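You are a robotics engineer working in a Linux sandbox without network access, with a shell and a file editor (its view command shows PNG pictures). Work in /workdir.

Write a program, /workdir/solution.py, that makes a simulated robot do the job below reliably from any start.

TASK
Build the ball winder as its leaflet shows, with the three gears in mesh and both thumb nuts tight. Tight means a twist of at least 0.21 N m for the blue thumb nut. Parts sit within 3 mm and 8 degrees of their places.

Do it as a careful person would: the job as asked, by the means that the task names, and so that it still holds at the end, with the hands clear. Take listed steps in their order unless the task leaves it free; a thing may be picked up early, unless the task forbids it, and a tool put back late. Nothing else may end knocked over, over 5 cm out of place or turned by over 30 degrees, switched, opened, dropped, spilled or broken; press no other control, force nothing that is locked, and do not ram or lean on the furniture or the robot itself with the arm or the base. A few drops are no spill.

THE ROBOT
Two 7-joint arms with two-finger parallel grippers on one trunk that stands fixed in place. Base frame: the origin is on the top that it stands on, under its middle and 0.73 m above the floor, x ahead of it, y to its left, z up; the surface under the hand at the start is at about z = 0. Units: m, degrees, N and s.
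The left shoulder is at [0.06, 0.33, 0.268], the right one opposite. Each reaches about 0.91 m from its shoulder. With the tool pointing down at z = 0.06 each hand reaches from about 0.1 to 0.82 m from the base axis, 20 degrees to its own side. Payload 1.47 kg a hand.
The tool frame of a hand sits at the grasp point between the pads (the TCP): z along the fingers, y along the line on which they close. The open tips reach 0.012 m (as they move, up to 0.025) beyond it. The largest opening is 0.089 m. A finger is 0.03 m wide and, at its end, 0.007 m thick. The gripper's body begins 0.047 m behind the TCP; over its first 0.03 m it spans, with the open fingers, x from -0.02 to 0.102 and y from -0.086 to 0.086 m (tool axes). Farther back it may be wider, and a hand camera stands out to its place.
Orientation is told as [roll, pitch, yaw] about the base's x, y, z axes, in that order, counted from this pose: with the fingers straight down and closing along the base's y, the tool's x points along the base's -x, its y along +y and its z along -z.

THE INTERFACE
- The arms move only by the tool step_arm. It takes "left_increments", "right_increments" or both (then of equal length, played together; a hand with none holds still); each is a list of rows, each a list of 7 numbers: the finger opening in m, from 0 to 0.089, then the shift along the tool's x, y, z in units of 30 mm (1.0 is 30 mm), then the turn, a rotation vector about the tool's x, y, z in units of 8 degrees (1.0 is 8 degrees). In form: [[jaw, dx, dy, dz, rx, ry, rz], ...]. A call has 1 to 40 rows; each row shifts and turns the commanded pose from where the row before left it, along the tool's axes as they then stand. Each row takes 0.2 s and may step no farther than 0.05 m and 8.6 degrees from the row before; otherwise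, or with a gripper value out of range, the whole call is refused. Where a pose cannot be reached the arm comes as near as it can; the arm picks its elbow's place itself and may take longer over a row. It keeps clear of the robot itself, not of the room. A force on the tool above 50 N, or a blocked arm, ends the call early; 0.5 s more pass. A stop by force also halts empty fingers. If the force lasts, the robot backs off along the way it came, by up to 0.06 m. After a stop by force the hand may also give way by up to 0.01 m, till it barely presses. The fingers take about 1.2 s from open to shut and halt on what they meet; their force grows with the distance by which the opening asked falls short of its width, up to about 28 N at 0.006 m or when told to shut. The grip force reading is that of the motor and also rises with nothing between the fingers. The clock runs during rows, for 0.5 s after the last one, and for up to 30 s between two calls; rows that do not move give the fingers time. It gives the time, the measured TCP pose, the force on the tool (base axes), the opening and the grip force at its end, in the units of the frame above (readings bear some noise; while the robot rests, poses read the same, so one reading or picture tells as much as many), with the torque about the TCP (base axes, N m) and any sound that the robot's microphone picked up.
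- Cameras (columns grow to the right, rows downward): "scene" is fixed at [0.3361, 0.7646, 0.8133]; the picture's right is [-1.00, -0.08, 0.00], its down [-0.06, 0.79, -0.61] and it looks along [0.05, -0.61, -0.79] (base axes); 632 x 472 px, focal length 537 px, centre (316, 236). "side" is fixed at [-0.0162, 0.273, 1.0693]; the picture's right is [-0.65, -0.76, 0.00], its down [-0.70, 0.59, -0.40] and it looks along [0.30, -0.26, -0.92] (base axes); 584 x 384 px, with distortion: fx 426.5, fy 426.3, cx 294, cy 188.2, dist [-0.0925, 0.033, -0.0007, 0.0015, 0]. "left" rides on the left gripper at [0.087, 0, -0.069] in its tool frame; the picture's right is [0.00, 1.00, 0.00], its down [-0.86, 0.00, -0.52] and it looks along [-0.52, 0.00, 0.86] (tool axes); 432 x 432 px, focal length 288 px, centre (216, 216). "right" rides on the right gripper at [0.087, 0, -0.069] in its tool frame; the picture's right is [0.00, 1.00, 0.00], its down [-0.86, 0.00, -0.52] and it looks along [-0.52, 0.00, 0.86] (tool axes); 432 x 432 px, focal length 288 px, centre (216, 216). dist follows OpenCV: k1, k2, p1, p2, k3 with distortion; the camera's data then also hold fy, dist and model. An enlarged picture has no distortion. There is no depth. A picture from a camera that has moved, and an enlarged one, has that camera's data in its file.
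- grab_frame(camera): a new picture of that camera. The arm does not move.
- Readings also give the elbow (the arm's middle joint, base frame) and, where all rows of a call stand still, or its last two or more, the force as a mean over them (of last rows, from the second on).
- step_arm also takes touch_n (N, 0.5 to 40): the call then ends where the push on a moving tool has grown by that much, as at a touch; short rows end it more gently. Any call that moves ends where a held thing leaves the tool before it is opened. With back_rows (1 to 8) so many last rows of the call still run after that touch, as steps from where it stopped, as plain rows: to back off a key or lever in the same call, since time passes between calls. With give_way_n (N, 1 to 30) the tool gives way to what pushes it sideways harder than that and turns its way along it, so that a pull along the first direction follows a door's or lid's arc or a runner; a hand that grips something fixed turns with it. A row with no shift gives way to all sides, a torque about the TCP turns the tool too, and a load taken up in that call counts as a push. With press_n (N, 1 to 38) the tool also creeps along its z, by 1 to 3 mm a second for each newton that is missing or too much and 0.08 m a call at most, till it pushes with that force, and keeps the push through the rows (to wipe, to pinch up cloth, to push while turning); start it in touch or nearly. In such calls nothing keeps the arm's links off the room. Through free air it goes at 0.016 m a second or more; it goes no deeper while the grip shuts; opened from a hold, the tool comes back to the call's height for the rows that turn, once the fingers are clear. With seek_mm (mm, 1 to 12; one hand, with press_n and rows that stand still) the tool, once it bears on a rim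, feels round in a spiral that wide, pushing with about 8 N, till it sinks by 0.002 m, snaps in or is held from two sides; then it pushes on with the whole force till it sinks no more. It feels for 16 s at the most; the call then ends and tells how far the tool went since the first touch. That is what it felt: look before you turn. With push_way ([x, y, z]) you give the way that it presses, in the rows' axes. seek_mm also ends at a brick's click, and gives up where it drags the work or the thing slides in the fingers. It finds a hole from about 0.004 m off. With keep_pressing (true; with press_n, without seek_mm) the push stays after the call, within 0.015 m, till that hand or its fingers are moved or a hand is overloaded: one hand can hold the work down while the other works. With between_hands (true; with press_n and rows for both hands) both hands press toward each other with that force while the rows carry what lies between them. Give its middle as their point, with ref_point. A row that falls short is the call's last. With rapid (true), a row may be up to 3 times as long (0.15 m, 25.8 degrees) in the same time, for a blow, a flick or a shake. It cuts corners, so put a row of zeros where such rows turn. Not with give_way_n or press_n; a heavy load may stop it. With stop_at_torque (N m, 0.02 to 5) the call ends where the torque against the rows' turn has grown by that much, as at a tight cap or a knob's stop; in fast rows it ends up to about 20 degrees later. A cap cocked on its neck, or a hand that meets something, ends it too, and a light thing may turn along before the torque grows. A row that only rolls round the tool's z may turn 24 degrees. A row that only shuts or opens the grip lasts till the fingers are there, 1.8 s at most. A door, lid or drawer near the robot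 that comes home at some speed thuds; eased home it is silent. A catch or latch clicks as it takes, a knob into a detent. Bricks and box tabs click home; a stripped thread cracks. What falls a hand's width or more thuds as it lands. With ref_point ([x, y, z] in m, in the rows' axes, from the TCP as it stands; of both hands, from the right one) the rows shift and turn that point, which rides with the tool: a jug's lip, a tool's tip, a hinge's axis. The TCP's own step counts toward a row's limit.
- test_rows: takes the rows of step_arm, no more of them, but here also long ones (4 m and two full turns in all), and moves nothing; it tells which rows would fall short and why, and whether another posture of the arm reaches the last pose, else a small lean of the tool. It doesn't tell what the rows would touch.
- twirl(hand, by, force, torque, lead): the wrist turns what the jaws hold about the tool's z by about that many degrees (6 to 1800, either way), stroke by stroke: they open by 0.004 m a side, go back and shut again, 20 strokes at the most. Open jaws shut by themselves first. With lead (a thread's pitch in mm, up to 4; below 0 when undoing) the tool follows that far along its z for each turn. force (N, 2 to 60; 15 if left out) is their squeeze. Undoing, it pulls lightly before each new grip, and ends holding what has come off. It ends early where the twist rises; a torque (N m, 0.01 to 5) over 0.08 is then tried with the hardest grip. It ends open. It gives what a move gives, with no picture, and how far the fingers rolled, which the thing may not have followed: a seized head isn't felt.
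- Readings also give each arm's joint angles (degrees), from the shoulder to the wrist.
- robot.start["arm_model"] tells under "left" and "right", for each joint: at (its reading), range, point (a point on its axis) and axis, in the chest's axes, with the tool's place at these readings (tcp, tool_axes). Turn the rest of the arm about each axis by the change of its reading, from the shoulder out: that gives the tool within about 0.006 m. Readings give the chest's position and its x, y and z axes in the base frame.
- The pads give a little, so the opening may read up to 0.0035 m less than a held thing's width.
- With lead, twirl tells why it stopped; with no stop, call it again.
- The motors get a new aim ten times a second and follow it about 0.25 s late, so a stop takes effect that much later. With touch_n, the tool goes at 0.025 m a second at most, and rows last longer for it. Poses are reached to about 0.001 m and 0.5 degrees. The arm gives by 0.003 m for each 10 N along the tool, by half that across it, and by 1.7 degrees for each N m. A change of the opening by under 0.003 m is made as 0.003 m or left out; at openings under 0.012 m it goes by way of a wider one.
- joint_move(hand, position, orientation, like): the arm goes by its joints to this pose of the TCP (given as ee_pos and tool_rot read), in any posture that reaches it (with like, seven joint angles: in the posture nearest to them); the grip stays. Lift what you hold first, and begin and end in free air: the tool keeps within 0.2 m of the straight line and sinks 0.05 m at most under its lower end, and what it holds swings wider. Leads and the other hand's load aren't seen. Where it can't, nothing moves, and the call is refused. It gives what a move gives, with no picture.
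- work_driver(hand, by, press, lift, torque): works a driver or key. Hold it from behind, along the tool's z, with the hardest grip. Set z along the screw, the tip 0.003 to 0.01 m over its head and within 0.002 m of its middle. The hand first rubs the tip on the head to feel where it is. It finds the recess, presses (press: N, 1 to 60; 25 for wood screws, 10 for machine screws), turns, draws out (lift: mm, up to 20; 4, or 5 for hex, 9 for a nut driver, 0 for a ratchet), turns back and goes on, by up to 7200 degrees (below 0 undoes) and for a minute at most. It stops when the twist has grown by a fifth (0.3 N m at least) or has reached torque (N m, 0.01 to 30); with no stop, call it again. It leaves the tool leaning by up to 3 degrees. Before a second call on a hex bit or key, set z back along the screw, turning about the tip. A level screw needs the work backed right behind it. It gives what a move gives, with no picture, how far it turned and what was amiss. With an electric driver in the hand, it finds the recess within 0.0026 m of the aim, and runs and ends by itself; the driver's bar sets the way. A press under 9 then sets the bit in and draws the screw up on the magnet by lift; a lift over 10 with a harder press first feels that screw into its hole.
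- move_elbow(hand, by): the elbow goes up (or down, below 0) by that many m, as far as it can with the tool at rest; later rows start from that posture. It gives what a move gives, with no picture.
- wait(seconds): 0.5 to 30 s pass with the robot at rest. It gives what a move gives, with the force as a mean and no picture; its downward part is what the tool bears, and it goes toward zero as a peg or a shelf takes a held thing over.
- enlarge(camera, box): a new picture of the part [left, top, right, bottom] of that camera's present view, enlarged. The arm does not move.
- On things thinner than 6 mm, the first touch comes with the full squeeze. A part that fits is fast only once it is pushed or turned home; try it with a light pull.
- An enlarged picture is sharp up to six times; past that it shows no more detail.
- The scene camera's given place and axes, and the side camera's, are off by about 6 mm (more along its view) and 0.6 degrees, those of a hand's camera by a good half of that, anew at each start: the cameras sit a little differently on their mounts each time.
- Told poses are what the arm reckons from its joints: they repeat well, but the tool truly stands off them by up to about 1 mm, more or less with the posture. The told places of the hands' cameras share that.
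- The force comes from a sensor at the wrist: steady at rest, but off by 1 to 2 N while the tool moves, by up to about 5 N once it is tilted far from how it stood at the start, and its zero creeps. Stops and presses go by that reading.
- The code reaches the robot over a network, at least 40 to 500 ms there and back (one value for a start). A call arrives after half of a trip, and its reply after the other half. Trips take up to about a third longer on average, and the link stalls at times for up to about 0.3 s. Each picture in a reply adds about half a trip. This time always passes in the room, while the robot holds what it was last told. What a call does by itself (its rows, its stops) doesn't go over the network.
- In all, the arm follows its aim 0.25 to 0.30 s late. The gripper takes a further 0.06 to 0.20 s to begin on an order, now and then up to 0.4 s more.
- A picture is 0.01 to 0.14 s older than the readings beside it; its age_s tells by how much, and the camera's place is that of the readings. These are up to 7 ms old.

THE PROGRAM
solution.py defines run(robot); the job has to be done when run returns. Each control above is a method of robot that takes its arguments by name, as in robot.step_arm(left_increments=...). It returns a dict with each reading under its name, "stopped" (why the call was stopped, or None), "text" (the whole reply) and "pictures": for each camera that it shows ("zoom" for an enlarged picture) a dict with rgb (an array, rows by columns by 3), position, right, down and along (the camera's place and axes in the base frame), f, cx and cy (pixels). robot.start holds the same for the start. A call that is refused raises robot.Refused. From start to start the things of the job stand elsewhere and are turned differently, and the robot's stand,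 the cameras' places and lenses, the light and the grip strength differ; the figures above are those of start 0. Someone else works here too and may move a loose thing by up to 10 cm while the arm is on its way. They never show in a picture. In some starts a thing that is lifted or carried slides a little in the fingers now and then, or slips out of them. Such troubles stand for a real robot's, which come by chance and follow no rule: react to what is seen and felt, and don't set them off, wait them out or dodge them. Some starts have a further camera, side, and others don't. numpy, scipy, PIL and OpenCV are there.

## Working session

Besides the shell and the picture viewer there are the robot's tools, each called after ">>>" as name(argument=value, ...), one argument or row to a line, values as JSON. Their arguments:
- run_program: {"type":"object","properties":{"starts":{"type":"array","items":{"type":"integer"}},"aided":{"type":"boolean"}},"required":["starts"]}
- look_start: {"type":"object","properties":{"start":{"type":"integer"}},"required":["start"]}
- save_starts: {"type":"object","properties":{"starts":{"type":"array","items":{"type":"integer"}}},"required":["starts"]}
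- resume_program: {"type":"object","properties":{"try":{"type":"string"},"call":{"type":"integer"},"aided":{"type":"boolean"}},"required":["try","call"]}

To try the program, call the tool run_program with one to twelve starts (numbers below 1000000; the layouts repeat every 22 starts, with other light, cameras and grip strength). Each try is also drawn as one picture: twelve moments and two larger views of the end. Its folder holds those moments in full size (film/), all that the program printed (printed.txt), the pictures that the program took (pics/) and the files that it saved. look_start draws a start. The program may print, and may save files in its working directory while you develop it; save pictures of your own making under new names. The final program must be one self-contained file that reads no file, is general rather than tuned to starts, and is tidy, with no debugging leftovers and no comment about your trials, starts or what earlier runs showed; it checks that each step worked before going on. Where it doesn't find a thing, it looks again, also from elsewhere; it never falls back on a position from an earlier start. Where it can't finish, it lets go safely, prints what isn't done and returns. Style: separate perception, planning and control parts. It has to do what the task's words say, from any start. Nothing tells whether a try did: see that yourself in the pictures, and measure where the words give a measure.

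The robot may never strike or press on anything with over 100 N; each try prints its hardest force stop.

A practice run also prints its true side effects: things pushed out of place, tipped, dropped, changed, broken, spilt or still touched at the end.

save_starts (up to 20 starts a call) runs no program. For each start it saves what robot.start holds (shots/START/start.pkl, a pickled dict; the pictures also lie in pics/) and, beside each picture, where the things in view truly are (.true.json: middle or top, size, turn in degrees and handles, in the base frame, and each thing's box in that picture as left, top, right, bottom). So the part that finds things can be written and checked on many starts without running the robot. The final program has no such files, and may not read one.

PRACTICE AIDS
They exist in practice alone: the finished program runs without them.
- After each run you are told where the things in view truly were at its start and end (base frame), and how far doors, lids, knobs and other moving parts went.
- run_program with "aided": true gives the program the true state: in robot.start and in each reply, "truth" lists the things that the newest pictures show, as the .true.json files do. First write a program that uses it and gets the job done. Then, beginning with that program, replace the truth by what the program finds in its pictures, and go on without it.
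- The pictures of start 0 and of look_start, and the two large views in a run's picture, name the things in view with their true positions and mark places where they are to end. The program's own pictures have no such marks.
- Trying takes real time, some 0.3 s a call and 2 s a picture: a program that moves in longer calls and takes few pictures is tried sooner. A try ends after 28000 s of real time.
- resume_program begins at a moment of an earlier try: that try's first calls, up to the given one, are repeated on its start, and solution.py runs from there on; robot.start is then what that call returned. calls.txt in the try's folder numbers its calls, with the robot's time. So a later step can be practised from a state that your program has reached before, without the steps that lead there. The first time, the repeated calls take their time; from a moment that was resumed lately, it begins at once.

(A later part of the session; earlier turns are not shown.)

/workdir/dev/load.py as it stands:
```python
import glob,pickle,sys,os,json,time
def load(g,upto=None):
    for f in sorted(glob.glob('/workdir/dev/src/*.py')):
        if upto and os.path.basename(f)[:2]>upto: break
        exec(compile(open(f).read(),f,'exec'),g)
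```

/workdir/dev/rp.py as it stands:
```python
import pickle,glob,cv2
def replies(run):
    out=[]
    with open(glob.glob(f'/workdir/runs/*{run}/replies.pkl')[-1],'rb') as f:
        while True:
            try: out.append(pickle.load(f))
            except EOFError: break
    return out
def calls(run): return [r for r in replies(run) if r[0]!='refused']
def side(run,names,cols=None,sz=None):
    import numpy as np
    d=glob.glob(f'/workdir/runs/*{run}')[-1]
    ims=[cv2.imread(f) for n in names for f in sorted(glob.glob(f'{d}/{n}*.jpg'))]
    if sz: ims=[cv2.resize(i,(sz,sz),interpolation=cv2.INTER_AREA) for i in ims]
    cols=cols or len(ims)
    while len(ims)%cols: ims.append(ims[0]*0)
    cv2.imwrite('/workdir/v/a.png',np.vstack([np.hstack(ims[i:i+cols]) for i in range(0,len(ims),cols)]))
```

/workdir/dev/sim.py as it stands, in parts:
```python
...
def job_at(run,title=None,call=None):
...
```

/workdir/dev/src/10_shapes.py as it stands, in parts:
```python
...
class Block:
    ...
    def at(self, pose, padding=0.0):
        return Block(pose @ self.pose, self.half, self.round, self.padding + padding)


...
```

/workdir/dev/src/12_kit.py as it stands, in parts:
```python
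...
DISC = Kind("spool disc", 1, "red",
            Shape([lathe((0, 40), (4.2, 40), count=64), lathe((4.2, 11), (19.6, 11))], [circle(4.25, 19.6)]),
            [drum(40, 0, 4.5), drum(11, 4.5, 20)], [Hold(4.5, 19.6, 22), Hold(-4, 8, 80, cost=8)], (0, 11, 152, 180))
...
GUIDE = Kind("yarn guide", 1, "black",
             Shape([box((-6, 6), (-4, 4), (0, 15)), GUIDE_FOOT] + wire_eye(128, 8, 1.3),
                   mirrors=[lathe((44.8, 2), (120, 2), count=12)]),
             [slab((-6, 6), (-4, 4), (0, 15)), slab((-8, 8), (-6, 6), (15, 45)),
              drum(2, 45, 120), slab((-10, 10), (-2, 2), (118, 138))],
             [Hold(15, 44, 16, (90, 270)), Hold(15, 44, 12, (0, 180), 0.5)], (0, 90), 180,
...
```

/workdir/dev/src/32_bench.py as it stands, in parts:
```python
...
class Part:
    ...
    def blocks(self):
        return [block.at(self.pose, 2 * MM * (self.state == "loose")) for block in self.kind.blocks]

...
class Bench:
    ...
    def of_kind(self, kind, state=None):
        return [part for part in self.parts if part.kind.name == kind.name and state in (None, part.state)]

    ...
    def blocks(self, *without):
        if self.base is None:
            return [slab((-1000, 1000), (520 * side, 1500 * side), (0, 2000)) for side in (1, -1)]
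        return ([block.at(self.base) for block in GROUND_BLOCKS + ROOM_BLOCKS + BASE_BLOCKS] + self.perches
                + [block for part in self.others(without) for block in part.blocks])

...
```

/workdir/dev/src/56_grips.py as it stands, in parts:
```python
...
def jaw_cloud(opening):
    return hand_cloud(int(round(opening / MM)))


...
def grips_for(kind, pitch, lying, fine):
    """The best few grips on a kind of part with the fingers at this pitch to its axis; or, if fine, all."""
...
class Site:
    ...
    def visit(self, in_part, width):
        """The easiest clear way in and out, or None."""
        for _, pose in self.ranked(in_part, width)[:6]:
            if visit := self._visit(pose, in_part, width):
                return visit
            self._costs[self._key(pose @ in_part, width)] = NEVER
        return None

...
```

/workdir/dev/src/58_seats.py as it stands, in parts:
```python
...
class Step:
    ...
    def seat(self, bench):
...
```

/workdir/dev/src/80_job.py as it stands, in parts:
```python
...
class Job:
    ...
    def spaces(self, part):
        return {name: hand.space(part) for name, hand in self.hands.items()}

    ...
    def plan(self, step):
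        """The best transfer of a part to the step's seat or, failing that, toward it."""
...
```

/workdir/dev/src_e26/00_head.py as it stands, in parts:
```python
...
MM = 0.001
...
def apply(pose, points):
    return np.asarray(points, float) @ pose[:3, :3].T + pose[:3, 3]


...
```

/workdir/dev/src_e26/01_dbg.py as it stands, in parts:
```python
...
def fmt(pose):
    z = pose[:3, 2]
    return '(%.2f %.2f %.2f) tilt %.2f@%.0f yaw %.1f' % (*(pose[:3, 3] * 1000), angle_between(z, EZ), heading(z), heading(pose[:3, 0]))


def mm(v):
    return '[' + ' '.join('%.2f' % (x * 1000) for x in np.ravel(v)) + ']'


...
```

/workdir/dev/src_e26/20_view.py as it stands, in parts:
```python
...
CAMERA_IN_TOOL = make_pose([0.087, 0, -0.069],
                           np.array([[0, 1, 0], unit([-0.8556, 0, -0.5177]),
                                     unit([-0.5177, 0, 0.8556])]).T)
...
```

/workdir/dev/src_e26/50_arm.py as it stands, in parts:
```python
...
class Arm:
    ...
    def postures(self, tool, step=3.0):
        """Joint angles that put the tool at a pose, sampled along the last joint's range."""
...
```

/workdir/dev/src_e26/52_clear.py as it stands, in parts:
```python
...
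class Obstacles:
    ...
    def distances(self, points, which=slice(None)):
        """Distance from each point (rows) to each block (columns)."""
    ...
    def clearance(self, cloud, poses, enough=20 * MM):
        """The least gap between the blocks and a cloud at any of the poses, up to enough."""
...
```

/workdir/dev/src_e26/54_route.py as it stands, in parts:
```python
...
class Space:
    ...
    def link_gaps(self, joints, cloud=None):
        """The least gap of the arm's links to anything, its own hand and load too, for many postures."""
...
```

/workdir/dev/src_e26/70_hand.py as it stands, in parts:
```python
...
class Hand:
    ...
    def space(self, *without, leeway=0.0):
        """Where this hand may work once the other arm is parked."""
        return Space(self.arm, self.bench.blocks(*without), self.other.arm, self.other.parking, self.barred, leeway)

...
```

```bash
cd /workdir/runs/033_start50; grep -n "=====\|INJECT\|TROUBLE\|study\|plan" notes.txt | tail -22 | cut -c1-200
```

```text
308:#1020 study spool disc 3 score 0.82 support 0.85 (448.97 -479.60 19.45) tilt 179.94@159 yaw 0.0 -> (448.95 -479.63 19.37) tilt 179.88@142 yaw 0.0
309:#1020 TROUBLE there is no way to take the spool disc
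310:#1030 study spool disc 3 score 0.89 support 0.84 (448.95 -479.63 19.37) tilt 179.88@142 yaw 0.0 -> (448.87 -479.79 19.37) tilt 179.89@168 yaw 0.0
315:#1042 TROUBLE there is no way to take the spool disc
318:#1069 study spool disc 3 score 0.84 support 0.89 (464.64 -451.71 16.84) tilt 1.31@26 yaw -0.0 -> (464.78 -451.83 19.54) tilt 179.89@150 yaw -0.0
319:#1080 study spool disc 3 score 0.83 support 0.88 (464.78 -451.83 19.54) tilt 179.89@150 yaw -0.0 -> (464.72 -452.11 19.41) tilt 179.90@171 yaw -0.0
320:#1080 TROUBLE there is no way to take the spool disc
321:#1091 study spool disc 3 score 0.84 support 0.88 (464.72 -452.11 19.41) tilt 179.90@171 yaw -0.0 -> (464.71 -452.15 19.29) tilt 179.90@170 yaw -0.0
325:#1098 TROUBLE there is no way to take the spool disc
328:#1121 study spool disc 3 score 0.84 support 0.89 (465.47 -450.93 17.05) tilt 2.34@-149 yaw 0.1 -> (465.91 -450.92 19.46) tilt 179.89@-179 yaw 0.1
330:#1132 study spool disc 3 score 0.82 support 0.88 (465.91 -450.92 19.46) tilt 179.89@-179 yaw 0.1 -> (465.87 -450.83 19.38) tilt 179.85@-177 yaw 0.1
331:#1132 TROUBLE there is no way to take the spool disc
332:#1141 study spool disc 3 score 0.84 support 0.88 (465.87 -450.83 19.38) tilt 179.85@-177 yaw 0.1 -> (465.80 -450.61 19.42) tilt 179.89@160 yaw 0.1
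336:#1151 TROUBLE there is no way to take the spool disc
342:#1179 study spool disc 3 score 0.83 support 0.87 (453.87 -469.64 17.01) tilt 2.43@155 yaw 0.1 -> (454.05 -470.07 19.51) tilt 179.92@-169 yaw 0.1
343:#1192 study spool disc 3 score 0.83 support 0.87 (454.05 -470.07 19.51) tilt 179.92@-169 yaw 0.1 -> (453.92 -469.85 19.29) tilt 179.89@155 yaw 0.1
344:#1192 TROUBLE there is no way to take the spool disc
345:#1202 study spool disc 3 score 0.84 support 0.87 (453.92 -469.85 19.29) tilt 179.89@155 yaw 0.1 -> (454.07 -469.78 19.28) tilt 179.92@121 yaw 0.1
349:#1210 TROUBLE there is no way to take the spool disc
353:#1237 study spool disc 3 score 0.82 support 0.83 (430.64 -492.29 19.93) tilt 179.85@-67 yaw -180.0 -> (430.86 -492.16 19.27) tilt 179.87@-175 yaw 180.0
354:#1252 study spool disc 3 score 0.88 support 0.82 (430.86 -492.16 19.27) tilt 179.87@-175 yaw 180.0 -> (431.16 -492.20 19.06) tilt 179.90@174 yaw 180.0
355:#1252 TROUBLE there is no way to take the spool disc
```

```bash
cd /workdir/dev; cat > t77.py <<'EOF'
from sim import *
import time
job,cur=job_at('033_start50',call=1020)
b=job.bench
d=b.of_kind(DISC,'loose')[0];print(fmt(d.pose),cur.title)
t0=time.time()
try:
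    tr,direct=job.plan(cur)
    print('disc',direct,tr.hand,tr.width,fmt(tr.in_part),fmt(tr.seat.poses[0]),time.time()-t0)
except Exception as e: print(repr(e),time.time()-t0)
for p in range(-165,181,15):
    print(p,[(round(g.width*1000),len(g.azimuths)) for g in grips_for(DISC,p,True,False)][:12])
EOF
timeout 560 python3 t77.py 2>&1 | tail -40
```

```text
(448.95 -479.63 19.37) tilt 179.88@142 yaw 0.00 spool disc
disc False right 0.08 (0.16 -0.16 -16.36) tilt 45.00@135 yaw -45.00 (371.55 -277.06 47.94) tilt 75.00@135 yaw 135.00 6.724623918533325
-165 [(80, 24)]
-150 [(80, 24), (80, 24), (80, 24), (80, 24), (80, 24), (80, 24), (80, 24), (80, 24), (80, 24)]
-135 [(80, 24), (80, 24), (80, 24), (80, 24), (80, 24), (80, 24), (80, 24)]
-120 [(80, 24), (80, 24), (80, 24), (80, 24), (80, 24), (80, 24), (80, 24), (80, 24), (80, 24), (80, 24)]
-105 [(80, 24), (80, 24), (80, 24), (80, 24), (80, 24), (80, 24), (80, 24), (80, 24), (80, 24), (80, 24), (80, 24), (80, 24)]
-90 [(22, 24), (22, 24), (22, 24), (22, 24), (22, 24), (22, 24), (22, 24), (22, 24), (22, 24), (22, 24), (22, 24), (22, 24)]
-75 [(22, 24), (22, 24), (22, 24), (22, 24), (22, 24), (22, 24), (22, 24), (22, 24), (22, 24), (22, 24), (80, 24), (80, 24)]
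-60 [(22, 24), (22, 24), (22, 24), (22, 24), (22, 24), (22, 24), (22, 24), (22, 24), (80, 24), (80, 24), (80, 24), (80, 24)]
-45 [(22, 24), (22, 24), (22, 24), (22, 24), (22, 24), (22, 24), (22, 24), (80, 24), (80, 24), (80, 24)]
-30 [(22, 24), (22, 24), (22, 24), (22, 24), (22, 24), (22, 24), (22, 24), (80, 24), (80, 24), (80, 24)]
-15 [(22, 24), (22, 24)]
0 [(22, 24), (22, 24), (80, 24)]
15 [(22, 24), (22, 24)]
30 [(22, 24), (22, 24), (22, 24), (22, 24), (22, 24), (22, 24), (22, 24), (80, 24), (80, 24), (80, 24)]
45 [(22, 24), (22, 24), (22, 24), (22, 24), (22, 24), (22, 24), (22, 24), (80, 24), (80, 24), (80, 24)]
60 [(22, 24), (22, 24), (22, 24), (22, 24), (22, 24), (22, 24), (22, 24), (22, 24), (80, 24), (80, 24), (80, 24), (80, 24)]
75 [(22, 24), (22, 24), (22, 24), (22, 24), (22, 24), (22, 24), (22, 24), (22, 24), (22, 24), (22, 24), (80, 24), (80, 24)]
90 [(22, 24), (22, 24), (22, 24), (22, 24), (22, 24), (22, 24), (22, 24), (22, 24), (22, 24), (22, 24), (22, 24), (22, 24)]
105 [(80, 24), (80, 24), (80, 24), (80, 24), (80, 24), (80, 24), (80, 24), (80, 24), (80, 24), (80, 24), (80, 24), (80, 24)]
120 [(80, 24), (80, 24), (80, 24), (80, 24), (80, 24), (80, 24), (80, 24), (80, 24), (80, 24), (80, 24)]
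135 [(80, 24), (80, 24), (80, 24), (80, 24), (80, 24), (80, 24), (80, 24)]
150 [(80, 24), (80, 24), (80, 24), (80, 24), (80, 24), (80, 24), (80, 24), (80, 24), (80, 24)]
165 [(80, 24)]
180 [(80, 24), (80, 24)]
```

```bash
cd /workdir/dev; cat > t78.py <<'EOF'
from sim import *
import time
job,cur=job_at('033_start4',call=1210)
b=job.bench
g=b.of_kind(GUIDE,'loose')[0];print(fmt(g.pose),cur.title)
for i in range(4):
    t0=time.time()
    tr,direct=job.plan(cur)
    print('guide',direct,tr.hand,tr.width,fmt(tr.in_part),'->',fmt(tr.seat.poses[0]),'%.1f'%(time.time()-t0))
    if direct: break
    g.stopovers.append(tr.seat.poses[0])
    site=tr.seat.site(job.hands[tr.hand].space(g),GUIDE)
    g.pose=site.visit(tr.in_part,tr.width).part_pose
    print('   lies',fmt(g.pose))
EOF
timeout 560 python3 t78.py 2>&1 | tail -40
```

```text
    reply = getattr(self.robot, control)(**arguments)
            ~~~~~~~^^^^^^^^^^^^^^^^^^^^^
AttributeError: 'Rob' object has no attribute 'joint_move'

During handling of the above exception, another exception occurred:

Traceback (most recent call last):
  File "/workdir/dev/t78.py", line 8, in <module>
    tr,direct=job.plan(cur)
              ~~~~~~~~^^^^^
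  File "/workdir/dev/src/80_job.py", line 116, in plan
    self.make_room(errand.part)
    ~~~~~~~~~~~~~~^^^^^^^^^^^^^
  File "/workdir/dev/src/80_job.py", line 126, in make_room
    if not study(self.hand_near(other.middle), other):
           ~~~~~^^^^^^^^^^^^^^^^^^^^^^^^^^^^^^^^^^^^^
  File "/workdir/dev/src/72_look.py", line 116, in study
    views = look_around(hand, part.middle, kind.shape.reach, 3 - len(views), views, [part])
  File "/workdir/dev/src/72_look.py", line 64, in look_around
    if try_travel(hand, postures[:3]):
       ~~~~~~~~~~^^^^^^^^^^^^^^^^^^^^
  File "/workdir/dev/src/72_look.py", line 12, in try_travel
    hand.travel(posture)
    ~~~~~~~~~~~^^^^^^^^^
  File "/workdir/dev/src/70_hand.py", line 247, in travel
    self.sweep(waypoint)
    ~~~~~~~~~~^^^^^^^^^^
  File "/workdir/dev/src/70_hand.py", line 216, in sweep
    stopped = self.hop(start + share * (goal - start))
  File "/workdir/dev/src/70_hand.py", line 207, in hop
    return self.move("joint_move", tool, hand=self.name, position=tool[:3, 3].tolist(),
           ~~~~~~~~~^^^^^^^^^^^^^^^^^^^^^^^^^^^^^^^^^^^^^^^^^^^^^^^^^^^^^^^^^^^^^^^^^^^
  File "/workdir/dev/src/70_hand.py", line 139, in move
    reply = self.rig.call(control, **arguments)
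  File "/workdir/dev/src/70_hand.py", line 50, in call
    except self.robot.Refused as refusal:
           ^^^^^^^^^^^^^^^^^^
AttributeError: 'Rob' object has no attribute 'Refused'
```

```bash
cd /workdir/runs/033_start59; grep -n "^#4[6-9][0-9] \|^#50[0-9] " notes.txt | cut -c1-190; cat /workdir/dev/rv.py
```

```text
148:#465 remeasure washer 1 score 0.78 0.78 support 0.76 0.76 (225.09 70.09 17.47) tilt 0.06@2 yaw -0.0 -> (225.04 70.04 17.11) tilt 0.00@-159 yaw 0.0 OK
149:#468 remeasure washer 2 score 0.77 0.77 support 0.77 0.79 (225.04 70.04 17.11) tilt 0.00@-159 yaw 0.0 -> (225.12 69.78 17.18) tilt 0.00@-47 yaw 0.0 OK
150:#471 gripped washer True opening 26.1 of 26.0 (0.08 -0.35 21.92) tilt 179.80@-90 yaw 180.0 F [0.2 0.2 1.1]
151:#474 in hand washer support 0.87 (-0.32 0.22 -0.23) tilt 0.37@129 yaw -0.0
152:#476 INJECT drop washer (356.21 27.55 162.55) tilt 0.20@25 yaw -45.1
153:#478 TROUBLE the washer slipped from the fingers
154:#489 on seat washer score 0.40 support 0.33 (0.19 -1.13 12.66) tilt 14.26@33 yaw -0.8
155:#489 search washer
156:#500    candidate 0.10 (363.98 9.89 51.25) tilt 21.13@-138 yaw -2.2 
157:#500    candidate 0.00 (225.33 24.11 9.30) tilt 0.00@0 yaw 0.0 
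158:#500    candidate 0.19 (325.45 14.43 48.51) tilt 34.92@18 yaw 21.8 GUISE
# rebuild the Views of a run from replies.pkl
from load import *; load(globals()); exec(open('/workdir/dev/dbg.py').read())
import rp,re
np.set_printoptions(precision=2,suppress=True,linewidth=170)
def parse(s):
    m=re.search(r'\(([-\d.]+) ([-\d.]+) ([-\d.]+)\) tilt ([-\d.]+)@([-\d.]+) yaw ([-\d.]+)',s);x,y,z,t,h,yaw=map(float,m.groups())
    R=swing(EZ,turn(EZ,h)@turn(EY,t)@EZ) if t>1e-6 else np.eye(3)
    best=min(np.arange(-180,180,0.05),key=lambda a:abs(wrap(heading(R@[np.cos(np.radians(a)),np.sin(np.radians(a)),0])-yaw)))
    return make_pose(np.array([x,y,z])*MM,R@turn(EZ,best))
class Run:
    def __init__(s,run):
        s.dir=glob.glob(f'/workdir/runs/*{run}')[-1]; s.calls=rp.calls(run); s.notes=open(s.dir+'/notes.txt').read().splitlines()
        s.optics={}
        if os.path.exists(s.dir+'/optics.pkl'):
            for h,(m,g,b) in pickle.load(open(s.dir+'/optics.pkl','rb')).items(): s.optics[h]=Optics(m,g,b)
        else:
          for l in s.notes:
            if ' calibrated ' in l:
                h=l.split()[2];a,b=re.findall(r'\([^)]*\) tilt \S+ yaw \S+',l);s.optics[h]=Optics(parse(b),np.ones(3),parse(a))
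    def reading(s,n):
        while 'left_ee_pos' not in s.calls[n][2]: n-=1
        return s.calls[n][2]
    def view(s,n,fingers=True):
        c,a,r=s.calls[n];h=a['camera'];p=r['pictures']['zoom' if c=='enlarge' else h];p=dict(p,rgb=cv2.imdecode(p['rgb'],1))
        v=View(p,s.optics[h])
        return View(p,s.optics[h],[(finger_shape(int(s.reading(n)[h+'_opening']/MM)),v.tool)] if fingers else [])
    def pics(s,a,b): return [n for n in range(a,b+1) if s.calls[n][0] in('enlarge','grab_frame')]
```

```bash
cd /workdir/dev; timeout 560 python3 t72.py 2>&1 | tail -50; grep -n "^#1[12][0-9][0-9] " ../runs/033_start4/notes.txt | cut -c1-200 | head -40
```

```text
(374.45 -341.27 12.83) tilt 88.69@0 yaw 90.00 yarn guide
[('wooden stand', 'loose'), ('wooden stand', 'loose'), ('yarn guide', 'loose')]
left -75 {}
left -60 {}
left -45 {}
left -30 {}
left -15 {}
left 0 {}
left 15 {}
left 30 {}
left 45 {}
left 60 {}
left 75 {}
right -75 {}
right -60 {12: (2, np.float64(6.5))}
right -45 {12: (30, np.float64(7.3))}
right -30 {16: (18, np.float64(12.5)), 12: (18, np.float64(5.5))}
right -15 {}
right 0 {}
right 15 {}
right 30 {12: (20, np.float64(3.7))}
right 45 {12: (30, np.float64(3.5))}
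right 60 {12: (30, np.float64(3.1))}
right 75 {}
no posts
left -75 {}
left -60 {}
left -45 {}
left -30 {}
left -15 {}
left 0 {}
left 15 {}
left 30 {}
left 45 {}
left 60 {}
left 75 {}
right -75 {}
right -60 {12: (2, np.float64(6.5))}
right -45 {12: (30, np.float64(7.3))}
right -30 {16: (18, np.float64(12.5)), 12: (18, np.float64(5.5))}
right -15 {}
right 0 {}
right 15 {}
right 30 {12: (20, np.float64(3.7))}
right 45 {12: (30, np.float64(3.5))}
right 60 {12: (30, np.float64(3.1))}
right 75 {}
334:#1100 sight support 0.51 [-0.38 -0.81 0.22] sd [0.09 0.10 0.21]
335:#1101 in hand tension post support 0.77 (-0.11 0.55 -0.07) tilt 0.60@-76 yaw -0.2
336:#1102 lined up (0.37 -0.83 17.55) tilt 0.19@-149 yaw -0.1 F [ 0.4 -0.3 -0.3]
337:#1103 slid (-0.30 -0.65 -0.73) tilt 0.12@-109 yaw -0.1 dF [-0.3 -0.3  4. ] 
338:#1105 in hand tension post support 0.77 (0.13 0.09 0.16) tilt 0.12@-155 yaw -0.1
339:#1105    left (-0.18 -0.56 -0.57) tilt 0.23@-132 yaw -0.2
340:#1110 seated tension post 1 score 0.90 support 0.86 (-0.53 0.95 -0.56) tilt 0.91@-1 yaw 0.0
341:#1110 ===== yarn guide
342:#1110 plan yarn guide right direct cost 5.5 (-8.41 0.00 50.00) tilt 150.00@-0 yaw -0.0
343:#1121 remeasure yarn guide 1 score 0.68 0.69 support 0.81 0.82 (334.60 -441.16 11.18) tilt 0.22@148 yaw 93.2 -> (334.05 -440.67 10.57) tilt 0.00@178 yaw 90.0 OK
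344:#1124 remeasure yarn guide 2 score 0.66 0.62 support 0.82 0.85 (334.05 -440.67 10.57) tilt 0.00@178 yaw 90.0 -> (334.13 -440.58 10.71) tilt 0.01@-180 yaw 90.2 OK
345:#1127 gripped yarn guide True opening 12.2 of 12.0 (-17.71 0.05 48.29) tilt 150.10@1 yaw 0.2 F [ 1.  -0.5 -0.2]
346:#1130 in hand yarn guide support 0.77 (2.77 -0.15 -2.24) tilt 1.06@138 yaw 0.9
347:#1131 INJECT drop yarn guide (333.33 -437.91 160.07) tilt 1.18@-138 yaw 91.1
348:#1133 TROUBLE the yarn guide slipped from the fingers
349:#1133 search yarn guide
350:#1145    candidate 0.69 (296.46 -454.09 14.52) tilt 90.33@74 yaw 164.0 
351:#1158 study yarn guide 3 score 0.74 support 0.65 (296.46 -454.09 14.52) tilt 90.33@74 yaw 164.0 -> (297.61 -451.65 14.10) tilt 89.43@74 yaw 164.1
352:#1158 plan yarn guide right STAGED cost 8.1 (0.00 20.45 50.50) tilt 90.00@-90 yaw -90.0
353:#1165 remeasure yarn guide 4 score 0.76 0.84 support 0.68 0.78 (297.61 -451.65 14.10) tilt 89.43@74 yaw 164.1 -> (297.09 -450.95 13.61) tilt 89.18@74 yaw 164.0 OK
354:#1168 remeasure yarn guide 5 score 0.77 0.84 support 0.70 0.77 (297.09 -450.95 13.61) tilt 89.18@74 yaw 164.0 -> (297.03 -450.92 13.27) tilt 89.11@74 yaw 164.1 OK
355:#1171 gripped yarn guide True opening 16.0 of 16.0 (-50.50 0.37 21.24) tilt 89.99@-0 yaw -90.1 F [ 0.5 -0.3  0.1]
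356:#1174 in hand yarn guide support 0.77 (0.39 -0.42 0.85) tilt 0.18@126 yaw -0.1
357:#1176 REFUSED joint_move it found no way there; nothing moved
358:#1176 REFUSED joint_move it found no way there; nothing moved
359:#1186 in hand yarn guide support 0.77 (-0.23 0.25 0.18) tilt 0.25@-68 yaw 0.1
360:#1188 set down yarn guide (375.90 -340.05 16.86) tilt 92.00@0 yaw 90.0 (376.08 -340.34 15.71) tilt 92.20@-0 yaw 89.9 stopped in row 12 (right hand): the force on the tool changed by as much as was
361:#1191 plan yarn guide right STAGED cost 5.4 (0.00 24.01 45.46) tilt 135.00@-90 yaw 90.0
362:#1210 study yarn guide 3 score 0.73 support 0.64 (376.08 -340.34 16.86) tilt 92.00@0 yaw 90.0 -> (374.45 -341.27 12.83) tilt 88.69@-0 yaw 90.0
363:#1210 plan yarn guide right STAGED cost 5.2 (0.00 24.01 47.46) tilt 135.00@-90 yaw 90.0
364:#1220 remeasure yarn guide 4 score 0.77 0.87 support 0.68 0.80 (374.45 -341.27 12.83) tilt 88.69@-0 yaw 90.0 -> (374.48 -341.14 12.99) tilt 89.02@-0 yaw 89.9 OK
365:#1223 remeasure yarn guide 5 score 0.78 0.87 support 0.69 0.79 (374.48 -341.14 12.99) tilt 89.02@-0 yaw 89.9 -> (373.72 -341.19 13.84) tilt 89.03@-0 yaw 90.0 OK
366:#1226 gripped yarn guide True opening 16.0 of 16.0 (16.35 -0.21 49.87) tilt 134.91@-180 yaw 90.0 F [ 0.5 -0.8 -0.1]
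367:#1229 in hand yarn guide support 0.83 (-0.56 -0.94 0.83) tilt 0.49@-5 yaw 0.5
368:#1234 in hand yarn guide support 0.80 (0.06 0.06 -0.02) tilt 0.41@-95 yaw -0.1
369:#1236 set down yarn guide (375.90 -340.05 16.86) tilt 92.00@0 yaw 90.0 (375.45 -339.89 14.53) tilt 92.05@-0 yaw 90.0 stopped in row 12 (right hand): the force on the tool changed by as much as was
370:#1239 plan yarn guide right STAGED cost 5.4 (0.00 24.01 45.46) tilt 135.00@-90 yaw 90.0
371:#1254 study yarn guide 3 score 0.77 support 0.70 (375.45 -339.89 16.86) tilt 92.00@0 yaw 90.0 -> (375.13 -340.06 13.86) tilt 89.65@-0 yaw 89.7
372:#1254 plan yarn guide right STAGED cost 5.2 (0.00 24.01 47.46) tilt 135.00@-90 yaw 90.0
373:#1264 remeasure yarn guide 4 score 0.78 0.88 support 0.70 0.82 (375.13 -340.06 13.86) tilt 89.65@-0 yaw 89.7 -> (374.94 -339.90 13.87) tilt 89.55@-0 yaw 89.7 OK
```

```bash
cd /workdir/dev; cat src/50_arm.py src/52_clear.py; sed -n 1,110p src/54_route.py
```

```text
# =============================================================================
# PLANNING
# =============================================================================

TOOL_DOWN = np.diag([-1.0, 1.0, -1.0])


def tool_down(yaw=0.0, pitch=0.0):
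    return turn(EZ, yaw) @ turn(EY, pitch) @ TOOL_DOWN


def turns_about(axis, radians):
    """A stack of rotation matrices about the y (1) or z (2) axis."""
    i, j = (axis + 1) % 3, (axis + 2) % 3
    out = np.zeros(np.shape(radians) + (3, 3))
    out[..., axis, axis] = 1
    out[..., i, i] = out[..., j, j] = np.cos(radians)
    out[..., j, i] = np.sin(radians)
    out[..., i, j] = -out[..., j, i]
    return out


class Arm:
    """Kinematics of one arm.  Stretched upright, its joints turn about z and y by turns."""

    def __init__(self, model, chest):
        self.limits = np.array(model["range"], float)
        undo, points, axes = np.eye(4), [], []
        for point, axis, angle in zip(np.array(model["point"]), model["axis"], model["at"]):
            points.append(apply(undo, point) + chest)
            axes.append(undo[:3, :3] @ axis)
            undo = undo @ turned(np.eye(4), turn(axis, -angle), point)
        self.signs = np.sign(np.sum(axes, axis=1))
        self.shoulder, elbow, wrist = points[1], points[3], points[5]
        self.upper, self.fore = elbow - self.shoulder, wrist - elbow
        self.hand = apply(undo, model["tcp"]) + chest - wrist
        self.upright_tool = turn(EZ, 180)

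    def links(self, joints):
        """Rotations of the seven links, and the elbow, wrist and TCP, for many postures."""
        angles = np.radians(np.atleast_2d(joints) * self.signs)
        frames = [turns_about(2, angles[:, 0])]
        for i in range(1, 7):
            frames.append(frames[-1] @ turns_about(1 if i % 2 else 2, angles[:, i]))
        elbow = self.shoulder + frames[2] @ self.upper
        wrist = elbow + frames[3] @ self.fore
        return frames, elbow, wrist, wrist + frames[5] @ self.hand

    def tools(self, joints):
        frames, _, _, tcp = self.links(joints)
        poses = np.tile(np.eye(4), (len(tcp), 1, 1))
        poses[:, :3, :3], poses[:, :3, 3] = frames[6] @ self.upright_tool, tcp
        return poses

    def postures(self, tool, step=3.0):
        """Joint angles that put the tool at a pose, sampled along the last joint's range."""
        last = np.radians(np.arange(-171, 171.1, step))
        sixth = tool[:3, :3] @ self.upright_tool @ turns_about(2, -last)
        span = tool[:3, 3] - sixth @ self.hand - self.shoulder
        upper, fore = self.upper[[2, 0]] @ [1, 1j], self.fore[[2, 0]] @ [1, 1j]
        length = np.linalg.norm(span, axis=1)
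        cosine = (length ** 2 - abs(upper) ** 2 - abs(fore) ** 2) / (2 * abs(upper) * abs(fore))
        bend = np.arccos(np.clip(cosine, -1, 1)) + np.angle(upper / fore)
        chord = upper * np.exp(-1j * bend) + fore
        local = np.einsum("nji,nj->ni", sixth, span)
        sine = local[:, 1] / np.where(abs(chord.imag) < 1e-9, 1e-9, chord.imag)
        usable = (abs(cosine) < 1) & (abs(sine) < 1)
        last, sixth, bend, chord, local, sine = (
            np.concatenate([v[usable]] * 2) for v in (last, sixth, bend, chord, local, sine))
        roll = -np.arcsin(sine)
        roll[len(roll) // 2:] = np.pi - roll[len(roll) // 2:]
        nod = np.arctan2(chord.imag * np.cos(roll), chord.real) - np.arctan2(local[:, 0], local[:, 2])
        third = sixth @ turns_about(1, -nod) @ turns_about(2, -roll) @ turns_about(1, -bend)
        lift = np.arccos(np.clip(third[:, 2, 2], -1, 1))
        first = np.arctan2(third[:, 1, 2], third[:, 0, 2])
        twist = np.arctan2(third[:, 2, 1], -third[:, 2, 0])
        rest = [bend, roll, nod, last]
        joints = np.degrees(np.vstack([np.column_stack([first, lift, twist] + rest),
                                       np.column_stack([first + np.pi, -lift, twist + np.pi] + rest)]))
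        centres = self.limits.mean(1)
        joints = wrap(joints * self.signs - centres) + centres
        return joints[self.slack(joints) > 2]

    def slack(self, joints):
        """Degrees left to the nearest joint limit."""
        return np.minimum(joints - self.limits[:, 0], self.limits[:, 1] - joints).min(-1)

    def balls(self, joints):
        """Centres of the balls in LINK_BALLS, for many postures."""
        frames, elbow, wrist, tcp = self.links(joints)
        origins = [self.shoulder] * 3 + [elbow, wrist, wrist, tcp]
        frames[6] = frames[6] @ self.upright_tool
        mirror = np.array([1, self.signs[0], 1])
        return np.stack([origins[link] + frames[link] @ (centre * mirror)
                         for link, centre in zip(BALL_LINKS, BALL_CENTRES)], 1)


# Balls that enclose the right arm's links (the left is its mirror image):
# link, centre in the link's axes and radius, in mm.
LINK_BALLS = np.array([
    (0, 0, 0, 0, 54), (1, 0, 70, 0, 54), (1, 0, 70, 55, 54), (1, 0, 70, 115, 56),
    (1, 0, 5, 120, 52), (2, 0, 0, 180, 50), (2, 25, 0, 240, 52), (2, 52, 0, 293, 52),
    (3, 0, -70, 0, 52), (3, -40, -68, 40, 52), (3, -77, -65, 85, 52), (3, -77, 0, 90, 48),
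    (3, -77, 0, 145, 46), (4, 0, 0, -150, 44), (4, 0, -45, -100, 40), (4, 0, -65, -50, 38),
    (4, 0, -58, 0, 44), (5, 0, 0, 0, 48), (5, -76, 0, -20, 48), (5, -76, 0, 40, 45),
    (6, 0, 0, -175, 46), (6, 0, 18, -122, 44), (6, 0, -18, -122, 44), (6, 0, 28, -72, 38),
    (6, 0, -28, -72, 38), (6, 92, 0, -81, 23), (6, -42, 0, -100, 26), (6, 0, 30, -8, 32),
    (6, 0, -30, -8, 32)], float)
BALL_LINKS = LINK_BALLS[:, 0].astype(int)
BALL_CENTRES, BALL_RADII = LINK_BALLS[:, 1:4] * MM, LINK_BALLS[:, 4] * MM
BALL_PAIRS = np.array([(i, j) for i, j in itertools.combinations(range(len(LINK_BALLS)), 2)
                       if BALL_LINKS[j] - BALL_LINKS[i] >= 3
                       or (BALL_LINKS[i], BALL_LINKS[j]) == (4, 6) and LINK_BALLS[j, 3] > -150]).T


def tip_reach(opening):
    """How far the fingertips reach beyond the TCP; they swing forward as they close."""
    sideways = 0.0355 - (0.0887 - opening) / 2
    return 0.012 + np.sqrt(0.055 ** 2 - sideways ** 2) - 0.042


def finger_solids(opening):
    """Pad, pad holder and linkage of both fingers, in the tool frame."""
    y, z = opening / 2 / MM, tip_reach(opening) / MM
    linkage = [(y + 3, z - 42), (y + 16, z - 42), (y + 52, z - 66), (y + 44, z - 84), (y + 8, -52)]
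    finger = [box((-16, 16), (y, y + 6.5), (z - 40, z)),
              box((-10, 10), (y + 6.5, y + 13.5), (z - 48, z - 8)),
              np.array([(x, *corner) for corner in linkage for x in (-14, 14)]) * MM]
    return finger + [solid * [1, -1, 1] for solid in finger]


HAND_BODY = [
    np.vstack([box((-25, 25), (-52, 52), (-48, -47)), box((-38, 38), (-50, 50), (-153, -152))]),
    lathe((-200, 42), (-153, 42), count=12),
    box((-12, 12), (-53, 53), (-178, -153)),
    box((-57, -30), (-18, 18), (-121, -79)),
    np.array([(x, y, z) for y in (-14, 14)
              for x, z in ((74, -75), (96, -62), (110, -85), (88, -99))]) * MM,
    np.array([(x, y, z) for y in (-6, 6)
              for x, z in ((34, -128), (34, -114), (80, -84), (86, -97))]) * MM]


def surface_points(solids, spacing):
    """Points that cover the faces of convex solids about this densely, corners included."""
    points = []
    for solid in solids:
        for a, b, c in solid[ConvexHull(solid).simplices]:
            n = int(max(distance(a, b), distance(a, c), distance(b, c)) / (0.6 * spacing)) + 1
            i, j = np.nonzero(np.add.outer(np.arange(n + 1), np.arange(n + 1)) <= n)
            points.append(a + np.outer(i / n, b - a) + np.outer(j / n, c - a))
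    corners = [solid for solid in solids if len(solid) <= 16]
    return np.vstack([thinned(np.vstack(points), spacing)] + corners)


def thinned(points, spacing):
    return points[np.unique(np.round(points / spacing).astype(int), axis=0, return_index=True)[1]]


class Cloud:
    """Points on something that moves with the tool: fine for close work, coarse for travel."""
    COARSE = 16 * MM

    def __init__(self, fine):
        self.fine, self.coarse = fine, thinned(fine, self.COARSE)


@functools.cache
def body_points():
    return surface_points(HAND_BODY, 6 * MM)


@functools.cache
def hand_cloud(opening_mm):
    return Cloud(np.vstack([surface_points(finger_solids(opening_mm * MM), 3 * MM), body_points()]))


@functools.cache
def finger_shape(opening_mm):
    palm = box((-27, 27), (-52, 52), (-60, -45))
    return Shape(finger_solids(opening_mm * MM) + [palm], spacing=20 * MM)


@functools.cache
def ball_shape(radius_mm):
    angles = np.radians([-75, -45, -15, 15, 45, 75])
    profile = zip(1.04 * radius_mm * np.sin(angles), 1.08 * radius_mm * np.cos(angles))
    return Shape([lathe(*profile, count=10)], spacing=50 * MM)


class Obstacles:
    """Boxes, cylinders and balls, for signed distances."""

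    def __init__(self, blocks):
        self.blocks = list(blocks)
        to_local = np.array([inverse(b.pose) for b in self.blocks], np.float32)
        self.axes, self.offsets = to_local[:, :3, :3], to_local[:, :3, 3]
        self.halves = np.array([b.half for b in self.blocks], np.float32)
        self.round = np.array([b.round for b in self.blocks])
        self.padding = np.array([b.padding for b in self.blocks], np.float32)

    def distances(self, points, which=slice(None)):
        """Distance from each point (rows) to each block (columns)."""
        axes, is_round = self.axes[which], self.round[which]
        local = points.astype(np.float32) @ axes.reshape(-1, 3).T + self.offsets[which].ravel()
        x, y, z = (np.abs(local[:, i::3]) for i in range(3))
        half = self.halves[which]
        x = np.where(is_round, np.sqrt(x * x + y * y), x) - half[:, 0]
        y = np.where(is_round, -1, y - half[:, 1])
        z = z - half[:, 2]
        outside = np.sqrt(np.maximum(x, 0) ** 2 + np.maximum(y, 0) ** 2 + np.maximum(z, 0) ** 2)
        return outside + np.minimum(np.maximum(np.maximum(x, y), z), 0) - self.padding[which]

    def clearance(self, cloud, poses, enough=20 * MM):
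        """The least gap between the blocks and a cloud at any of the poses, up to enough."""
        poses = np.reshape(poses, (-1, 4, 4))
        centre = cloud.coarse.mean(0)
        size = np.linalg.norm(cloud.coarse - centre, axis=1).max()
        slack = enough + 1.5 * Cloud.COARSE
        near = self.distances(poses[:, :3, :3] @ centre + poses[:, :3, 3]) < size + slack
        least = enough
        for pose, candidates in zip(poses, near):
            which = np.flatnonzero(candidates)
            if len(which):
                which = which[self.distances(apply(pose, cloud.coarse), which).min(0) < slack]
            if len(which):
                least = min(least, self.distances(apply(pose, cloud.fine), which).min())
            if least < 0:
                break
        return float(least)


CENTRE_POLE = ((-250, 70), (-45, 45), (0, 900))
COLUMN = ((69, 18), (60, 270))                      # radii and heights of what each arm stands on
COLUMN_GUARD = ((86, 115), (80, 140), (74, 270))    # the robot keeps its hands outside these


class Space:
    """Where one arm may go, with the other arm standing as it does.

    Its things have their true sizes; its obstacles add the room that the robot leaves round itself.
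    """
    TRAVEL_GAP = 14 * MM
    LINK_GAP = 12 * MM
    MOST_BEND = 159         # of the elbow

    def __init__(self, arm, blocks, other_arm, other_joints, barred=(), leeway=0.0):
        def with_robot(column, room):
            others = [Block(make_pose(centre), (0, 0, 0), False, radius + room)
                      for centre, radius in zip(other_arm.balls(other_joints)[0], BALL_RADII)]
            columns = [drum(r, 0, top, *a.shoulder[:2] / MM) for a in (other_arm, arm) for r, top in column]
            everything = Obstacles([*blocks, slab(*CENTRE_POLE), *others, *columns])
            everything.padding -= leeway
            return everything

        self.arm, self.barred = arm, barred
        self.things, self.obstacles = with_robot(COLUMN, 8 * MM), with_robot(COLUMN_GUARD, 19 * MM)

    def bars(self, tool):
        """Whether the tool has come to grief at much the same pose."""
        return any(distance(tool[:3, 3], pose[:3, 3]) < 12 * MM
                   and np.linalg.norm(tool[:3, :3] - pose[:3, :3]) < 0.5 for pose in self.barred)

    def link_gaps(self, joints, cloud=None):
        """The least gap of the arm's links to anything, its own hand and load too, for many postures."""
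        balls = self.arm.balls(joints)
        links = BALL_LINKS < 6
        gaps = self.things.distances(balls[:, links].reshape(-1, 3))
        gaps = gaps.reshape(len(balls), links.sum(), -1) - BALL_RADII[links, None]
        gaps[:, BALL_LINKS[links] < 2, -len(COLUMN):] = 1
        i, j = BALL_PAIRS
        own = np.linalg.norm(balls[:, i] - balls[:, j], axis=2) - BALL_RADII[i] - BALL_RADII[j]
        least = np.minimum(gaps.min((1, 2)), own.min(1) + 8 * MM)
        if cloud is not None:
            upper, tools = BALL_LINKS < 3, self.arm.tools(joints)
            centres = (balls[:, upper] - tools[:, None, :3, 3]) @ tools[:, :3, :3]
            spans = cdist(centres.reshape(-1, 3), cloud.coarse).min(1).reshape(len(balls), -1)
            least = np.minimum(least, (spans - BALL_RADII[upper]).min(1) - 8 * MM)
        return least

    def postures(self, tool, near=None, step=2.0):
        """Clear postures for a tool pose with their costs, the most comfortable first."""
        joints = self.arm.postures(tool, step)
        joints = joints[joints[:, 3] < self.MOST_BEND]
        if len(joints) == 0:
            return joints, np.zeros(0)
        gaps = self.link_gaps(joints)
        joints, gaps = joints[gaps > self.LINK_GAP], gaps[gaps > self.LINK_GAP]
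        elbows = self.arm.links(joints)[1]
        cost = (np.maximum(0, 1 - self.arm.slack(joints) / 22) ** 2 * 3
                + np.maximum(0, 1 - gaps / (50 * MM)) ** 2 * 3
                + np.maximum(0, 1 - np.abs(joints[:, 5]) / 25) ** 2
                + np.maximum(0, 1 - joints[:, 3] / 50) ** 2 * 3
                + np.maximum(0, (joints[:, 3] - 146) / 7) ** 2
                + np.maximum(0, (np.abs(joints[:, 4]) - 75) / 35) ** 2
                + np.maximum(0, 0.5 - elbows[:, 2]) * 2
                + (joints[:, 2] / 150) ** 2 + (joints[:, 4] / 150) ** 2)
        if near is not None:
            cost = cost + np.linalg.norm(joints - near, axis=1) / 150
        order = np.argsort(cost)
        return joints[order], cost[order]

    def follow(self, joints, tools, cloud=None, checked=0):
        """Postures that carry on smoothly from these joints through the poses, or None."""
        path = [joints]
        for tool in tools:
            options = self.arm.postures(tool, step=1.0)
            if len(options) == 0:
                return None
            change = np.linalg.norm(options - path[-1], axis=1)
            if change.min() > 60:
                return None
            path.append(options[change.argmin()])
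        path = np.array(path[checked:])
        if self.link_gaps(path, cloud).min() < self.LINK_GAP or self.arm.slack(path).min() < 4:
            return None
        return path

    def sight_gap(self, joints, eye, target, size):
        """By how much the view of a thing of this radius misses everything else."""
        shares = np.linspace(0.1, 1 - size / distance(eye, target), 16)
        points = eye + shares[:, None] * (target - eye)
        links = BALL_LINKS < 5
        own = np.linalg.norm(points[:, None] - self.arm.balls(joints)[0, links], axis=2) - BALL_RADII[links]
        gaps = np.minimum(self.things.distances(points).min(1), own.min(1))
        return float((gaps - size * shares).min())

    def passable(self, start, end, cloud, gap, link_gap):
        count = int(np.abs(end - start).max() / 2.5) + 2
        joints = start + np.linspace(0, 1, count)[:, None] * (end - start)
        return (self.link_gaps(joints, cloud).min() >= link_gap
                and self.obstacles.clearance(cloud, self.arm.tools(joints), gap) >= gap)

    def route(self, start, end, cloud, tries=400):
        """Postures to pass through, joint by joint in straight lines, or None."""
        if self.obstacles.clearance(cloud, self.arm.tools(start)) < 0:
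            free = self._way_out(start, cloud)
            rest = free is not None and self.route(free, end, cloud, tries)
            return [free] + rest if rest else None
        ends = np.array([start, end])
```

```bash
cd /workdir/dev; cat > t79.py <<'EOF'
from sim import *
import time
job,cur=job_at('033_start4',call=1210)
b=job.bench
g=b.of_kind(GUIDE,'loose')[0];print(fmt(g.pose),cur.title, fmt(b.base))
seat=cur.seat(b)
for hand,space in job.spaces(g).items():
    site=seat.site(space,GUIDE)
    for pitch in (-60,-45,-30,30,45,60):
        gs=[x for x in grips_for(GUIDE,pitch,True,False) if x.width>0.014]
        for grip in gs[:1]:
          for pose in seat.poses:
            az=grip.azimuths[0]
            tool=pose@grip.at(az)
            cl=min(space.obstacles.clearance(jaw_cloud(o),tool,20*MM) for o in (0.015,0.026))
            d=space.obstacles.distances(apply(tool,jaw_cloud(0.026).fine)).min(0)
            allp=space.arm.postures(tool,5)
            ok=allp[allp[:,3]<159] if len(allp) else allp
            print(hand,pitch,'z',tool[:3,2],'cam',mm((tool@CAMERA_IN_TOOL)[:3,3]),'clear %.1f'%(cl/MM),'blk',mm(space.obstacles.blocks[d.argmin()].pose[:3,3]),'ik',len(allp),len(ok),'gap %.0f'%(space.link_gaps(ok).max()/MM) if len(ok) else '')
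EOF
python3 t79.py
```

```text
(374.45 -341.27 12.83) tilt 88.69@0 yaw 90.00 yarn guide (344.28 -60.14 28.76) tilt 0.04@174 yaw 0.05
left -60 z [-0.87 -0.   -0.5 ] cam [416.33 -186.08 15.81] clear -18.2 blk [354.35 -125.82 73.97] ik 27 27 gap 60
left -60 z [ 0.87  0.   -0.5 ] cam [180.46 -186.27 15.63] clear 1.5 blk [344.29 -60.14 18.76] ik 76 76 gap 24
left -45 z [-0.71 -0.   -0.71] cam [420.67 -186.07 46.55] clear -17.2 blk [354.35 -125.82 73.97] ik 33 33 gap 44
left -45 z [ 0.71  0.   -0.71] cam [176.08 -186.27 46.37] clear 1.5 blk [344.29 -60.14 18.76] ik 80 80 gap -15
left -30 z [-0.5  -0.   -0.87] cam [416.67 -186.07 76.18] clear -11.1 blk [354.31 -150.37 157.63] ik 33 33 gap 19
left -30 z [ 0.5   0.   -0.87] cam [180.03 -186.27 76.01] clear 1.5 blk [344.29 -60.14 18.76] ik 69 69 gap -8
left 30 z [ 0.5   0.   -0.87] cam [330.66 -186.14 163.12] clear -1.9 blk [354.31 -150.37 157.63] ik 69 69 gap -8
left 30 z [-0.5  -0.   -0.87] cam [265.92 -186.19 163.07] clear -11.0 blk [354.31 -150.37 157.63] ik 33 33 gap 19
left 45 z [ 0.71  0.   -0.71] cam [299.02 -186.16 169.50] clear 1.5 blk [344.29 -60.14 18.76] ik 80 80 gap -15
left 45 z [-0.71 -0.   -0.71] cam [297.54 -186.16 169.50] clear -16.7 blk [354.35 -125.82 73.97] ik 33 33 gap 44
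left 60 z [ 0.87  0.   -0.5 ] cam [267.35 -186.19 166.38] clear 1.5 blk [344.29 -60.14 18.76] ik 76 76 gap 24
left 60 z [-0.87 -0.   -0.5 ] cam [329.22 -186.14 166.43] clear -18.2 blk [354.35 -125.82 73.97] ik 27 27 gap 60
right -60 z [-0.87 -0.   -0.5 ] cam [416.33 -186.08 15.81] clear -18.2 blk [354.35 -125.82 73.97] ik 62 62 gap 60
right -60 z [ 0.87  0.   -0.5 ] cam [180.46 -186.27 15.63] clear 1.5 blk [344.29 -60.14 18.76] ik 92 0 
right -45 z [-0.71 -0.   -0.71] cam [420.67 -186.07 46.55] clear -17.2 blk [354.35 -125.82 73.97] ik 75 75 gap 44
right -45 z [ 0.71  0.   -0.71] cam [176.08 -186.27 46.37] clear 1.5 blk [344.29 -60.14 18.76] ik 81 0 
right -30 z [-0.5  -0.   -0.87] cam [416.67 -186.07 76.18] clear -11.1 blk [354.31 -150.37 157.63] ik 86 86 gap 19
right -30 z [ 0.5   0.   -0.87] cam [180.03 -186.27 76.01] clear 1.5 blk [344.29 -60.14 18.76] ik 87 12 gap 58
right 30 z [ 0.5   0.   -0.87] cam [330.66 -186.14 163.12] clear -1.9 blk [354.31 -150.37 157.63] ik 83 12 gap 58
right 30 z [-0.5  -0.   -0.87] cam [265.92 -186.19 163.07] clear -11.0 blk [354.31 -150.37 157.63] ik 86 86 gap 19
right 45 z [ 0.71  0.   -0.71] cam [299.02 -186.16 169.50] clear 1.5 blk [344.29 -60.14 18.76] ik 81 0 
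right 45 z [-0.71 -0.   -0.71] cam [297.54 -186.16 169.50] clear -16.7 blk [354.35 -125.82 73.97] ik 75 75 gap 44
right 60 z [ 0.87  0.   -0.5 ] cam [267.35 -186.19 166.38] clear 1.5 blk [344.29 -60.14 18.76] ik 92 0 
right 60 z [-0.87 -0.   -0.5 ] cam [329.22 -186.14 166.43] clear -18.2 blk [354.35 -125.82 73.97] ik 58 58 gap 60
```

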